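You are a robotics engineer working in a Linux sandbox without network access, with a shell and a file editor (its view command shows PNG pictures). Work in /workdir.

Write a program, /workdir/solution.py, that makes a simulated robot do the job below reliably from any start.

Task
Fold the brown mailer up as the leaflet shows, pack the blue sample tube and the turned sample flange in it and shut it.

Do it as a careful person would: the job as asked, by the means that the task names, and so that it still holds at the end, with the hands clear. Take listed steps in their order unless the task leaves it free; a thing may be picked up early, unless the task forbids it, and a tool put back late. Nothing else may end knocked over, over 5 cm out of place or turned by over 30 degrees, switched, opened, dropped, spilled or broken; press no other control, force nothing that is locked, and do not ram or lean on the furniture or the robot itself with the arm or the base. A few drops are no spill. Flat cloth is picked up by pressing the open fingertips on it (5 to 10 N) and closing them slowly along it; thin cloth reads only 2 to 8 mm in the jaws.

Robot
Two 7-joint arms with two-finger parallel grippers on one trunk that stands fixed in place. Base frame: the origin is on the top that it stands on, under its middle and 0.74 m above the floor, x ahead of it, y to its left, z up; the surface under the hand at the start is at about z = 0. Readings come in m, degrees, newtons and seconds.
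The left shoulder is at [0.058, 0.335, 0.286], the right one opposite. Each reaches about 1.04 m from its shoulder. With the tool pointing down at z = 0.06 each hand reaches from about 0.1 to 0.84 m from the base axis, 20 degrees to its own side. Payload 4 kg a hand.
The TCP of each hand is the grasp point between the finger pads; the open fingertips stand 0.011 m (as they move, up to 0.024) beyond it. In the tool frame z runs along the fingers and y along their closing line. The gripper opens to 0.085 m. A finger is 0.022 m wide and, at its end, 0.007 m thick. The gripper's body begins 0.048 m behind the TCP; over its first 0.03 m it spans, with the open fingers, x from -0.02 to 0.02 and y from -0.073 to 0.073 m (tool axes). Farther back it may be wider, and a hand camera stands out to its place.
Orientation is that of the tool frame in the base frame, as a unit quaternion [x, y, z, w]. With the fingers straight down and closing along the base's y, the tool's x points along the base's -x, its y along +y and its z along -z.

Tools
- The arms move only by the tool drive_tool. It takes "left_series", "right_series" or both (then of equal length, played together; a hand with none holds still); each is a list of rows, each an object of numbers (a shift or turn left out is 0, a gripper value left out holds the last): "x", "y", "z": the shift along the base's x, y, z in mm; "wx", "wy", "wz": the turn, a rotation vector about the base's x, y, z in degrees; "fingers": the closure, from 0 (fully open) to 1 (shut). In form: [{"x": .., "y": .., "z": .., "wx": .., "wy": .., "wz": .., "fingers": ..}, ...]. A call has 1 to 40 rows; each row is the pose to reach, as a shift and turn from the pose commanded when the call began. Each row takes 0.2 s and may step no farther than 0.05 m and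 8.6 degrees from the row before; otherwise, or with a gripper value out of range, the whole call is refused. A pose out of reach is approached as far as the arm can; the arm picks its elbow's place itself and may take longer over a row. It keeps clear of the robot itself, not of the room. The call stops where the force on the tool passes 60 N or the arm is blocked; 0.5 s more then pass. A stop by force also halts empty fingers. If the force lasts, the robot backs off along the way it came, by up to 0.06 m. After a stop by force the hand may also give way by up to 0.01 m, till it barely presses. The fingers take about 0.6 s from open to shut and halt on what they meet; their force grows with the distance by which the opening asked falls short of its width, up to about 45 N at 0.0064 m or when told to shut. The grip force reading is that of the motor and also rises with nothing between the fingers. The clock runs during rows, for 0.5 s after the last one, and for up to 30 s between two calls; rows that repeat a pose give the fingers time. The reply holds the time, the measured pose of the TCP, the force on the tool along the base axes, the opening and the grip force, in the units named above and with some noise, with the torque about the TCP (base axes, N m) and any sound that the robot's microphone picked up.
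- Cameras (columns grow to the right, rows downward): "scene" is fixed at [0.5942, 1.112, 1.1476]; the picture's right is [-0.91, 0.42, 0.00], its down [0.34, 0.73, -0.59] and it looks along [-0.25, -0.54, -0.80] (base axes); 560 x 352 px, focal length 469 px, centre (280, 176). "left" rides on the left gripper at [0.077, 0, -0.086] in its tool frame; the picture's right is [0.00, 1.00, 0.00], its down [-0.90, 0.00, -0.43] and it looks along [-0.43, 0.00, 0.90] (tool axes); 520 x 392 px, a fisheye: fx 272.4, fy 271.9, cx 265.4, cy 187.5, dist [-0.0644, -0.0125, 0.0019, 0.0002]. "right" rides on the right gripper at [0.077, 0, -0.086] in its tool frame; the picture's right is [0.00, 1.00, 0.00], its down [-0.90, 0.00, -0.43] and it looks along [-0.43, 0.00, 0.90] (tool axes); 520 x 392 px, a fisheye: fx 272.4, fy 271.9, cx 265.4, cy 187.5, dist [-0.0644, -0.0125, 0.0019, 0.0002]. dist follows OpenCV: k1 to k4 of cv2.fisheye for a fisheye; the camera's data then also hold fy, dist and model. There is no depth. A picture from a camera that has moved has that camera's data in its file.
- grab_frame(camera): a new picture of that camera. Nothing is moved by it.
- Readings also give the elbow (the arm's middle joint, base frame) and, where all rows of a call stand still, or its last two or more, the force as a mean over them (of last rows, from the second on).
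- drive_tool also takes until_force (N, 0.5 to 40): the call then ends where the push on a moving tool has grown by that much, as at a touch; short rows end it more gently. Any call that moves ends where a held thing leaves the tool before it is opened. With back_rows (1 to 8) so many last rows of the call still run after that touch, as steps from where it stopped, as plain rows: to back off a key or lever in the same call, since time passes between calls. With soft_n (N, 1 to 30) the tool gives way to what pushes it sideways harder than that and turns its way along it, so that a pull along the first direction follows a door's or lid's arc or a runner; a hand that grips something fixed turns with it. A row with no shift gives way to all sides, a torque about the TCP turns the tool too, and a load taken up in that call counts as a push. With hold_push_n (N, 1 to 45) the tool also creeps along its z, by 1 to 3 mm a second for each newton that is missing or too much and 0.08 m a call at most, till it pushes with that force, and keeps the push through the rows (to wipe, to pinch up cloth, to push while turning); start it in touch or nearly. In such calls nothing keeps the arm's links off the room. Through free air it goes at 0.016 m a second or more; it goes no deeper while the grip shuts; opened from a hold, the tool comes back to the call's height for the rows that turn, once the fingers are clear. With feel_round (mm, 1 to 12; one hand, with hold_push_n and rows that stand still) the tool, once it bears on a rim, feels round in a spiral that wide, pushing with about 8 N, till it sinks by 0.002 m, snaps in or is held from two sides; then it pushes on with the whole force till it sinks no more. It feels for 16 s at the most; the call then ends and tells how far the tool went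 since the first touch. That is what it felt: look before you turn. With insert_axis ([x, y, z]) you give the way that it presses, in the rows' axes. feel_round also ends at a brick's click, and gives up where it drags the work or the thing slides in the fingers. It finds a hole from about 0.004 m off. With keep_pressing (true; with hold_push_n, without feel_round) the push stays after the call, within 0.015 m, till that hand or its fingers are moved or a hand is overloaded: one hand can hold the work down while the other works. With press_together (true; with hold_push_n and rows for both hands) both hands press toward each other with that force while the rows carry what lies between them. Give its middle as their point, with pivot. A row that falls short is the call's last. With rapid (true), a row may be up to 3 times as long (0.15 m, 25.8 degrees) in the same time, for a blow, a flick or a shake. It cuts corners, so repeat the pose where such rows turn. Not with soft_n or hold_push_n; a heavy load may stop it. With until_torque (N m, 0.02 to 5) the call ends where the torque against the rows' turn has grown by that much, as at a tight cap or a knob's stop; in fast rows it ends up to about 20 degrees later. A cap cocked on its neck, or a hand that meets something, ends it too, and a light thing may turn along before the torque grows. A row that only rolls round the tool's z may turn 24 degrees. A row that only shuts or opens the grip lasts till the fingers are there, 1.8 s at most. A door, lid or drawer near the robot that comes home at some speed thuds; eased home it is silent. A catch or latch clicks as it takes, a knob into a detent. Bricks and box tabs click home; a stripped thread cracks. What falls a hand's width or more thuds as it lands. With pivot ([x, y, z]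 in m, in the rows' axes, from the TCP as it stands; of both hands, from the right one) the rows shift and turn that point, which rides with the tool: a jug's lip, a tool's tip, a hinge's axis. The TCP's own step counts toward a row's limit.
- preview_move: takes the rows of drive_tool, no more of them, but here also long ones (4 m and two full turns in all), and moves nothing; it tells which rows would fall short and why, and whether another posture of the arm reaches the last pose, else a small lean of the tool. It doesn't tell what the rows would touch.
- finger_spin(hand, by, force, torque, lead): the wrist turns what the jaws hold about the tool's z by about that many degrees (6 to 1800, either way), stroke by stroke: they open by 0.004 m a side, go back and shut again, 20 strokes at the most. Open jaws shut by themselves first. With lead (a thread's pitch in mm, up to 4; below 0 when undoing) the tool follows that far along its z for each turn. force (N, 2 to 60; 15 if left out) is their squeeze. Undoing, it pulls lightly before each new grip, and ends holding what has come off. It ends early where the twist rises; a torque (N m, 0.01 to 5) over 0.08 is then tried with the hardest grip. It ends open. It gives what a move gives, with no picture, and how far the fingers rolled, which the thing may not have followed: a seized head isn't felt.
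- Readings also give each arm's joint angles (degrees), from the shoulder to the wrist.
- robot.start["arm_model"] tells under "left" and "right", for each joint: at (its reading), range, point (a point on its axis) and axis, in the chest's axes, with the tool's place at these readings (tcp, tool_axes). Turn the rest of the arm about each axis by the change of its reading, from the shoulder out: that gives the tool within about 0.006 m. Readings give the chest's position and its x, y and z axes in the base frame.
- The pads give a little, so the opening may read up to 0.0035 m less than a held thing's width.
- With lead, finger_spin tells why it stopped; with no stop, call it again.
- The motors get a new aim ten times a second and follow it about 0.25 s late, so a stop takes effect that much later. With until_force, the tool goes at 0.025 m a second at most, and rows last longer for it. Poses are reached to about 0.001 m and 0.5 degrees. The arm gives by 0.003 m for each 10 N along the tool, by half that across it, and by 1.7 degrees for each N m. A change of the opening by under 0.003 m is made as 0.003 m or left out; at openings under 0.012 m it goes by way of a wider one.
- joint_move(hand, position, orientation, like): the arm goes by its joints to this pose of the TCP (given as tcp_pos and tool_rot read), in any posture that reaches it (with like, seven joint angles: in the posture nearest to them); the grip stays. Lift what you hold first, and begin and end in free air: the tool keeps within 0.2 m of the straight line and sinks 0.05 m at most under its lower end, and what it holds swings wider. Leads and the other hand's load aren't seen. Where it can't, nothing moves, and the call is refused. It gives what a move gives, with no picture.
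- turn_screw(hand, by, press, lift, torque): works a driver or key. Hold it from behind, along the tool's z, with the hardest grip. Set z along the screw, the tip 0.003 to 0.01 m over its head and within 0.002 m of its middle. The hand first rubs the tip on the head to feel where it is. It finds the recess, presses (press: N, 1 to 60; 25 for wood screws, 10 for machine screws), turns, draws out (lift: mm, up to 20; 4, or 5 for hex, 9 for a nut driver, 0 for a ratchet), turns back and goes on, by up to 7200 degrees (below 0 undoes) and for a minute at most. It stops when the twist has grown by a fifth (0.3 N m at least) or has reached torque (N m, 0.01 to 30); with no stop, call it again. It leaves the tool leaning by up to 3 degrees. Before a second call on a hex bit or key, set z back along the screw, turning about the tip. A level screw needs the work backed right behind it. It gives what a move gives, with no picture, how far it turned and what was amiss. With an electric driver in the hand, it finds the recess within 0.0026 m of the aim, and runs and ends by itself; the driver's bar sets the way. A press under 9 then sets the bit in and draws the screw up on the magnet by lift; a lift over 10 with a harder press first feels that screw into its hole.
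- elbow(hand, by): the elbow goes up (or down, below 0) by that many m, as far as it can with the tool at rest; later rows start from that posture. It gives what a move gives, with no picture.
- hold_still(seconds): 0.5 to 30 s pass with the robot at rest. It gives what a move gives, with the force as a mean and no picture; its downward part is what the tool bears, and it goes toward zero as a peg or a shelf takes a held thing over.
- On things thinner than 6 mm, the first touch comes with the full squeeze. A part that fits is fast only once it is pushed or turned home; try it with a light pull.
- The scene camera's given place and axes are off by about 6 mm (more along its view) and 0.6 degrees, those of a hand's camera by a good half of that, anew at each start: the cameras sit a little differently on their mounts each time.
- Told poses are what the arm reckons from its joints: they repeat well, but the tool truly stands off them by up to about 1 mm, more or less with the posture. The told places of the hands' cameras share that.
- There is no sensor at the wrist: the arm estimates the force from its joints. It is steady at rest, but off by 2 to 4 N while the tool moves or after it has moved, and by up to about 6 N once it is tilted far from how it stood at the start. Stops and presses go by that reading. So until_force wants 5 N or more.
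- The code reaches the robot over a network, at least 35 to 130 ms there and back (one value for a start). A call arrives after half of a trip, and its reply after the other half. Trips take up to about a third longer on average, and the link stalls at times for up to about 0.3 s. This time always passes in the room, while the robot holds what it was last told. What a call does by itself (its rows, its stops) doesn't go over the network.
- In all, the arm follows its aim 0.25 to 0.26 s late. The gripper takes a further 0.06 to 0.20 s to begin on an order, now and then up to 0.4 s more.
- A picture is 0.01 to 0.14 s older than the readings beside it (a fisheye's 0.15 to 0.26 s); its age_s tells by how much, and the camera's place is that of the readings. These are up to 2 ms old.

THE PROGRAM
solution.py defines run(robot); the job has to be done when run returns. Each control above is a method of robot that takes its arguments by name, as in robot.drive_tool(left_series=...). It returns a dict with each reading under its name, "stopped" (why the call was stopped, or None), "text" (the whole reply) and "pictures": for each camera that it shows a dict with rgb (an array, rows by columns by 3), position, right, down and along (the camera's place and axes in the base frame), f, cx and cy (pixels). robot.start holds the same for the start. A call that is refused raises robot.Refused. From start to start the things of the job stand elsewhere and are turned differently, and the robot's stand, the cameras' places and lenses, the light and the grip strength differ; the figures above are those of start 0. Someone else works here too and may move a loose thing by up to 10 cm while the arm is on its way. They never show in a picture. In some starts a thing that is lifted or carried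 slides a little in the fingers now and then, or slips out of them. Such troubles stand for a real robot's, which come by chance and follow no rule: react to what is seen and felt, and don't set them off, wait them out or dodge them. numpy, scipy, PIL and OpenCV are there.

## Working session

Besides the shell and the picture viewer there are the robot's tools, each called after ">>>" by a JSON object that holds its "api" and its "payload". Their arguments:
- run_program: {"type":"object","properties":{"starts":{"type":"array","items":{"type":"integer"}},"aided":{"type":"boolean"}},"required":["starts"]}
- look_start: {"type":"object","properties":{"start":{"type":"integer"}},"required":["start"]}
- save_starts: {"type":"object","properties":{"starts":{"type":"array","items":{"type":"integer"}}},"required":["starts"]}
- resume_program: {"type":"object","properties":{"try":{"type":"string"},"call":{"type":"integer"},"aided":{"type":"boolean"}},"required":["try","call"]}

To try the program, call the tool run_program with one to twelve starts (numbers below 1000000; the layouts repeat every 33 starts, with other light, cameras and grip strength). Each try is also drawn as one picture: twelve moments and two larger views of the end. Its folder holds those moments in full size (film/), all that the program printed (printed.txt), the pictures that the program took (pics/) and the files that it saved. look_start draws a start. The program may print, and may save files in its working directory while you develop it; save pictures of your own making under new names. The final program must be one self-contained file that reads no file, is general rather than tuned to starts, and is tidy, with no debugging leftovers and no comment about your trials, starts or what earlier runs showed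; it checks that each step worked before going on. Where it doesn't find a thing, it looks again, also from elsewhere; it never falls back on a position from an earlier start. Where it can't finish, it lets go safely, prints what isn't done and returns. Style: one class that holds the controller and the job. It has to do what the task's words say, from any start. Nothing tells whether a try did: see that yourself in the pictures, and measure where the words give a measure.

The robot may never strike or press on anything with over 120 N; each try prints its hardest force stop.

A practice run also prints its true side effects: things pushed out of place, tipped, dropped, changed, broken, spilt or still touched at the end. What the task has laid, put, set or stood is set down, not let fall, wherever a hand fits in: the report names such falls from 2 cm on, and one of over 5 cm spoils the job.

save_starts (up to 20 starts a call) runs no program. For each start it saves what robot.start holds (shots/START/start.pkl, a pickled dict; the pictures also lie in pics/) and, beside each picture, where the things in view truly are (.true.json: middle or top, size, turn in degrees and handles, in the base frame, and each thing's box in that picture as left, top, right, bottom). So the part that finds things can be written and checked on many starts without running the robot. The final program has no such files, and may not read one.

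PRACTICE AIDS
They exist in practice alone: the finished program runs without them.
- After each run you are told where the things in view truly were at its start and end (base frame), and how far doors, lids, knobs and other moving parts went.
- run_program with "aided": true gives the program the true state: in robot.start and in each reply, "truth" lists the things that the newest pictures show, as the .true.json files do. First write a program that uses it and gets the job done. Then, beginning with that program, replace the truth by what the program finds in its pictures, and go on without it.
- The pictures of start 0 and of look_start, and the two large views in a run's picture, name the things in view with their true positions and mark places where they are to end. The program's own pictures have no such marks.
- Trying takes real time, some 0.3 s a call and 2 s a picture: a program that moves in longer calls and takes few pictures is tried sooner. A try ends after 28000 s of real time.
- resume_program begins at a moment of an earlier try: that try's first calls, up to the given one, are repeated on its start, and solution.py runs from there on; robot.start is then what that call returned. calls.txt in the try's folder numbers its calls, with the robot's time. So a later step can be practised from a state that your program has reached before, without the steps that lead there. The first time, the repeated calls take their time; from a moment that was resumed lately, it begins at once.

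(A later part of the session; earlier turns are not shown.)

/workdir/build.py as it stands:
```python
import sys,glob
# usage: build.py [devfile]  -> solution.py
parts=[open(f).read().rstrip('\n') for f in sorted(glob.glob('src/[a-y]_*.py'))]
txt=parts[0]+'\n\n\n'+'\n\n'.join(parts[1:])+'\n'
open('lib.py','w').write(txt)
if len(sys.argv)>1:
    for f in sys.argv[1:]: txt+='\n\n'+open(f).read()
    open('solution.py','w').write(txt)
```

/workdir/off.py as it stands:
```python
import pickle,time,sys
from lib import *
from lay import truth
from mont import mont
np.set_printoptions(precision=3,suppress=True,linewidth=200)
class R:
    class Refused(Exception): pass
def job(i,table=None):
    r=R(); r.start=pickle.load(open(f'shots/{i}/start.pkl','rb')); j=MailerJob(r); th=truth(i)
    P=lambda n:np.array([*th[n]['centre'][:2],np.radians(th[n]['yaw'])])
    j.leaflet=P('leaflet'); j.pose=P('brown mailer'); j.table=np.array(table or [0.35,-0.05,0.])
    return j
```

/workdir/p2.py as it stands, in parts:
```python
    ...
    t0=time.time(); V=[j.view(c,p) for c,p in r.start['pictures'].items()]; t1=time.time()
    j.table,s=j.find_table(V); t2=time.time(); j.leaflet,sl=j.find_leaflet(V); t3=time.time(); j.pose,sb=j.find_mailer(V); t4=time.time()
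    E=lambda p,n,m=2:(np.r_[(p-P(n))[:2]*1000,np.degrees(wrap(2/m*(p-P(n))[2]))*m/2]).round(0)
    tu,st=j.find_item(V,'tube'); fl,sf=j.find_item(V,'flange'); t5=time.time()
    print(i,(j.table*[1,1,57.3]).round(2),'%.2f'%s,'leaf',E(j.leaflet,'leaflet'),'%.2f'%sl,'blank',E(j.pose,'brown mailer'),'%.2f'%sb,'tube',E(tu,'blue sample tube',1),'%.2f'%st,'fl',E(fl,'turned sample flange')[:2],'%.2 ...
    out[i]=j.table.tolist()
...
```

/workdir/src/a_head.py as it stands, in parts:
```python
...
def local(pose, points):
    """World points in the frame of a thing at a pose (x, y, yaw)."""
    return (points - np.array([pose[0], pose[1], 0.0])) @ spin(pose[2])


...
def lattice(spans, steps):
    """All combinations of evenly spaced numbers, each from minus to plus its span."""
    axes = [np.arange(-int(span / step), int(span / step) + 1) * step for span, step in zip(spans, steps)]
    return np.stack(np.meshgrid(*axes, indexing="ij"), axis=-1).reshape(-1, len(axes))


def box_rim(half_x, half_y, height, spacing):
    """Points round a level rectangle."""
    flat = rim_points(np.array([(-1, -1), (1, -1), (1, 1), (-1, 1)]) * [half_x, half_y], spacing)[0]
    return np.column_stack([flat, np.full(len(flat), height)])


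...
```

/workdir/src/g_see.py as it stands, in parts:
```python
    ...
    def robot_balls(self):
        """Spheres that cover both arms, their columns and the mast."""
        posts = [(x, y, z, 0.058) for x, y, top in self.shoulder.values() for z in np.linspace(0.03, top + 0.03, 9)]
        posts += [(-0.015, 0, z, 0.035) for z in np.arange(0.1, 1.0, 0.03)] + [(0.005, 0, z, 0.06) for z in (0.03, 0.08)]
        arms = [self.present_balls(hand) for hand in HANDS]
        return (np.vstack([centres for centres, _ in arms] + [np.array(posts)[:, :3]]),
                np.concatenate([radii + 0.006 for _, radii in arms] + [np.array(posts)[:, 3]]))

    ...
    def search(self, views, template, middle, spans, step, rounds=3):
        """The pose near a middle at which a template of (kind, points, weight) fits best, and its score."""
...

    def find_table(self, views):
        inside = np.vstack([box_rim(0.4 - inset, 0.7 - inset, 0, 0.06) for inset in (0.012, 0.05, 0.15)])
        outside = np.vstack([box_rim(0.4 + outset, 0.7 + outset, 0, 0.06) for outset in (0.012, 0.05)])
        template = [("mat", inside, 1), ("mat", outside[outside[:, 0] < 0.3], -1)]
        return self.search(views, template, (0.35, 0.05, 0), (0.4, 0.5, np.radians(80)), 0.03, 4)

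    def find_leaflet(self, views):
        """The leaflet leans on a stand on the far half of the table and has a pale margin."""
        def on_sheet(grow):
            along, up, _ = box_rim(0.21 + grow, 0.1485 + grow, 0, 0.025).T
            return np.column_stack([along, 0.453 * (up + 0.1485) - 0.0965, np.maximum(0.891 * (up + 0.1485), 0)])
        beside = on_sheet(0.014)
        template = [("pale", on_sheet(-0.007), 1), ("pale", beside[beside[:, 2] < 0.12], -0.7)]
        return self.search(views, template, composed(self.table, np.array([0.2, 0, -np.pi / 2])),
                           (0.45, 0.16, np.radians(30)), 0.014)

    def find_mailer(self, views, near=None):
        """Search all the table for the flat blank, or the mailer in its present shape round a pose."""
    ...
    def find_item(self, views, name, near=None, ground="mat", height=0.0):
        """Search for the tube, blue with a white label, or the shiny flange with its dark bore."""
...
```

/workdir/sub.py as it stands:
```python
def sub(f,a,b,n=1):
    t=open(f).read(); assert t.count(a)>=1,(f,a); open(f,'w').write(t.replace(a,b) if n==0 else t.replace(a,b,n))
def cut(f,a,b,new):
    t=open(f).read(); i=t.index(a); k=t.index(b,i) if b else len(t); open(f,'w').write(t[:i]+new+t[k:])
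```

View /workdir/v/m.png

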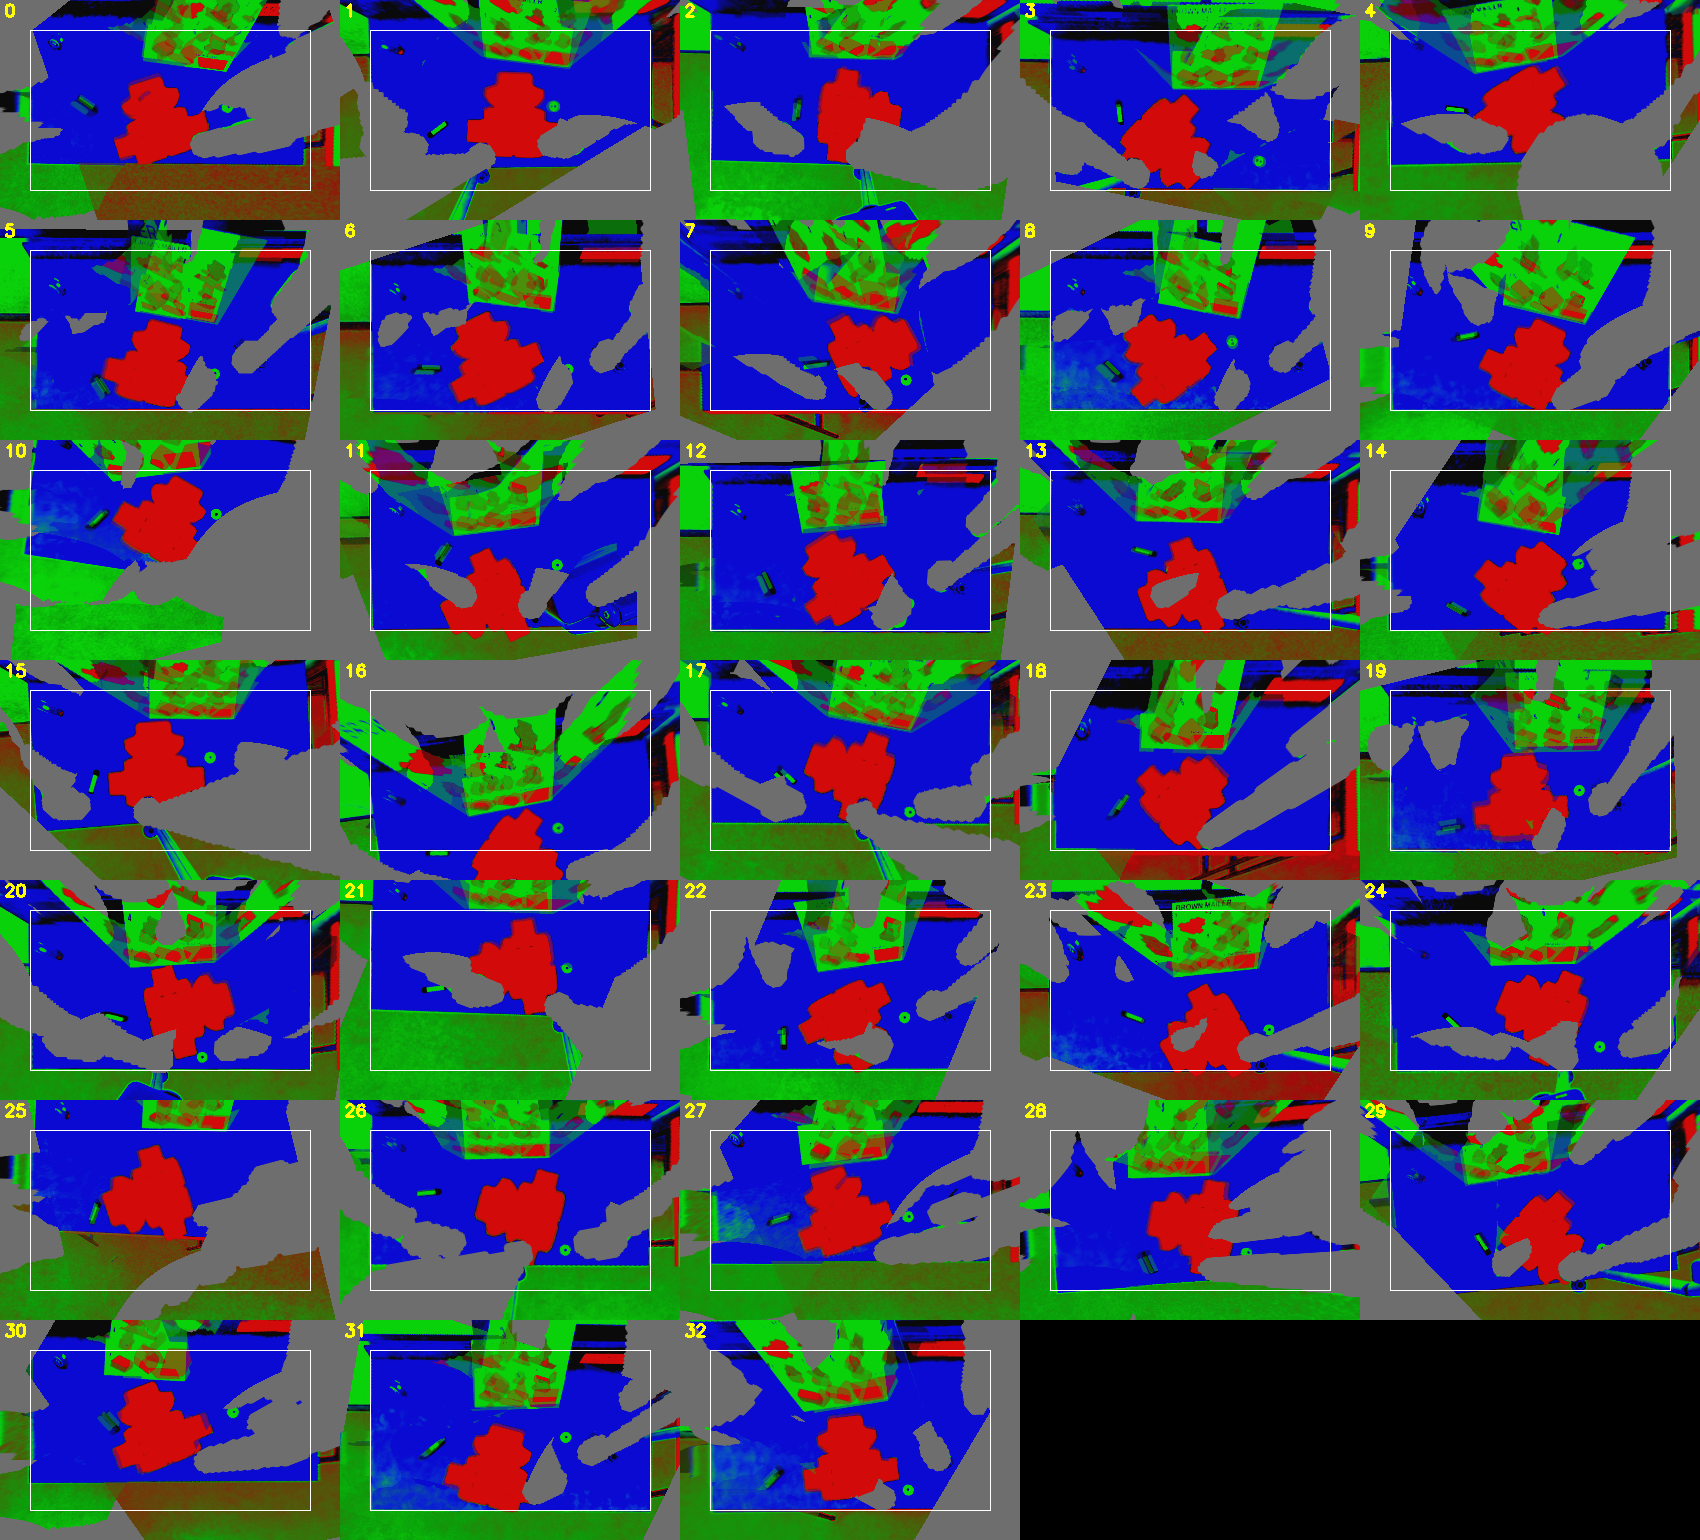

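```bash
cd /workdir && python - <<'E'
from sub import *
f='src/g_see.py'
cut(f,'    def find_table','    def find_leaflet','''    def find_table(self, views):
        """The table's dark top stands out from the floor along its near edge and at its ends."""
        def edge(outset):
            points = box_rim(0.4 + outset, 0.7 + outset, 0, 0.04)
            return points[points[:, 0] < 0.1]
        template = [("mat", np.vstack([edge(-0.01), edge(-0.04)]), 1), ("mat", np.vstack([edge(0.01), edge(0.04)]), -1),
                    ("mat", lattice((0.3, 0.6, 0), (0.1, 0.1, 1)), 0.3)]
        return self.search(views, template, (0.35, 0.05, 0), (0.3, 0.5, np.radians(70)), 0.03, 4)

''')
sub(f,'np.arange(0.1, 1.0, 0.03)','np.arange(0.1, 0.4, 0.03)')
sub('p2.py',"tu,st=j.find_item(V,'tube'); fl,sf=j.find_item(V,'flange'); t5=time.time()","t5=0")
sub('p2.py',"j.pose,sb=j.find_mailer(V);","")
cut('p2.py',"'blank',E(j.pose",",flush","'tape',local(j.table,P('tape measure'))[:2],'leaf',local(j.table,P('leaflet'))[:2],np.degrees(P('leaflet')[2]-j.table[2]).round(),'blank',local(j.table,P('brown mailer'))[:2]")
E
python build.py && python p2.py
```

```text
0 [  0.38   0.22 -44.41] 0.59 leaf [1. 2. 1.] 0.79 tape [nan nan] leaf [ 0.189 -0.075] -98.0 blank [-0.261  0.046]
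1 [ 0.35 -0.15  0.16] 0.51 leaf [ 2. -1.  0.] 0.77 tape [nan nan] leaf [ 0.218 -0.086] -98.0 blank [-0.22   0.001]
2 [ 0.36  0.03 -0.68] 0.77 leaf [  1. -13.  -1.] 0.54 tape [0.178 0.58 ] leaf [0.23  0.017] -89.0 blank [-0.157  0.053]
3 [ 0.34 -0.26  0.97] 0.56 leaf [ 1. -3. -0.] 0.92 tape [nan nan] leaf [ 0.199 -0.115] -90.0 blank [-0.128  0.166]
4 [ 0.34  0.15 -0.81] 0.69 leaf [-1. -5.  0.] 0.76 tape [0.194 0.566] leaf [0.18  0.082] -80.0 blank [-0.088  0.053]
5 [  0.38   0.16 -43.99] 0.74 leaf [ 9.  7. -0.] 0.69 tape [nan nan] leaf [ 0.157 -0.05 ] -100.0 blank [-0.247  0.091]
6 [  0.43   0.22 -45.25] 0.74 leaf [ 4.  4. -0.] 0.92 tape [nan nan] leaf [ 0.22  -0.019] -97.0 blank [-0.201  0.068]
7 [ 0.35  0.18 -1.36] 0.55 leaf [1. 4. 1.] 0.78 tape [0.175 0.529] leaf [ 0.207 -0.075] -99.0 blank [-0.154 -0.095]
8 [  0.44   0.21 -44.4 ] 0.53 leaf [6. 1. 1.] 0.96 tape [nan nan] leaf [ 0.178 -0.068] -102.0 blank [-0.208  0.075]
9 [  0.43   0.2  -45.  ] 0.62 leaf [  0. -10.   0.] 0.76 tape [nan nan] leaf [ 0.156 -0.091] -104.0 blank [-0.254  0.023]
10 [  0.43   0.22 -44.27] 0.38 leaf [-2.  8.  3.] 0.72 tape [nan nan] leaf [0.189 0.108] -76.0 blank [-0.2    0.038]
11 [0.3  0.09 1.  ] 0.47 leaf [2. 2. 1.] 0.74 tape [0.195 0.562] leaf [0.178 0.083] -85.0 blank [-0.239  0.07 ]
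12 [  0.41   0.21 -45.66] 0.82 leaf [-21.   5.  -0.] 0.72 tape [nan nan] leaf [0.216 0.058] -84.0 blank [-0.189  0.015]
13 [0.29 0.18 0.  ] 0.56 leaf [-2. -8. -1.] 0.82 tape [0.2   0.575] leaf [0.238 0.07 ] -91.0 blank [-0.171 -0.021]
14 [  0.37   0.17 -45.19] 0.55 leaf [-11.  -4.  -0.] 0.88 tape [nan nan] leaf [0.212 0.046] -100.0 blank [-0.229  0.069]
15 [ 0.35 -0.15  0.1 ] 0.70 leaf [ 6.  1. -0.] 0.91 tape [0.189 0.564] leaf [ 0.192 -0.115] -95.0 blank [-0.198  0.093]
16 [ 0.35 -0.06 -0.13] 0.50 leaf [-0.  1.  0.] 0.71 tape [0.191 0.566] leaf [0.176 0.019] -87.0 blank [-0.136  0.056]
17 [0.36 0.05 0.  ] 0.60 leaf [-1. -0.  0.] 0.75 tape [nan nan] leaf [ 0.193 -0.112] -101.0 blank [-0.177 -0.066]
18 [  0.34   0.15 -45.79] 0.69 leaf [-1.  0. -1.] 0.63 tape [nan nan] leaf [0.206 0.062] -91.0 blank [-0.175  0.092]
19 [  0.36   0.13 -44.61] 0.73 leaf [ 23. -11.   1.] 0.61 tape [nan nan] leaf [ 0.193 -0.117] -88.0 blank [-0.217  0.047]
20 [ 0.36 -0.06 -0.13] 0.74 leaf [ 0. -7.  0.] 0.64 tape [nan nan] leaf [ 0.222 -0.002] -87.0 blank [-0.115 -0.009]
21 [ 0.35  0.24 -0.03] 0.56 leaf [-1. -4. -1.] 0.70 tape [0.184 0.572] leaf [0.215 0.012] -90.0 blank [-0.157 -0.087]
22 [  0.35   0.2  -45.58] 0.53 leaf [4. 5. 1.] 0.87 tape [nan nan] leaf [ 0.211 -0.033] -82.0 blank [-0.123  0.03 ]
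23 [ 0.3   0.29 -0.19] 0.57 leaf [ 4. -6. -1.] 0.82 tape [0.182 0.573] leaf [ 0.181 -0.109] -85.0 blank [-0.199 -0.131]
24 [ 0.35  0.16 -0.45] 0.70 leaf [-27. -14.  -9.] 0.47 tape [nan nan] leaf [ 0.22  -0.007] -90.0 blank [-0.142 -0.116]
25 [  0.37   0.26 -49.07] 0.35 leaf [2. 4. 1.] 0.97 tape [nan nan] leaf [ 0.257 -0.024] -86.0 blank [-0.167  0.036]
26 [ 0.35  0.05 -0.03] 0.67 leaf [-3.  0.  1.] 0.86 tape [0.19  0.565] leaf [0.231 0.023] -89.0 blank [-0.158 -0.123]
27 [  0.43   0.21 -44.35] 0.53 leaf [-1. -0. -0.] 0.66 tape [nan nan] leaf [0.19 0.04] -84.0 blank [-0.222  0.026]
28 [  0.35   0.14 -44.64] 0.48 leaf [-1. -6. -1.] 0.76 tape [nan nan] leaf [0.227 0.103] -92.0 blank [-0.135 -0.067]
29 [0.34 0.17 0.  ] 0.48 leaf [-0.  9. -0.] 0.66 tape [0.202 0.54 ] leaf [0.245 0.092] -87.0 blank [-0.133 -0.015]
30 [  0.37   0.22 -45.38] 0.67 leaf [ -4. -11.  -1.] 0.89 tape [nan nan] leaf [0.207 0.167] -93.0 blank [-0.201  0.083]
31 [  0.35   0.2  -44.7 ] 0.79 leaf [ 3.  1. -1.] 0.79 tape [nan nan] leaf [ 0.212 -0.014] -87.0 blank [-0.269  0.097]
32 [  0.43   0.2  -44.98] 0.52 leaf [-1. -9.  0.] 0.83 tape [nan nan] leaf [0.205 0.035] -82.0 blank [-0.23   0.001]
```

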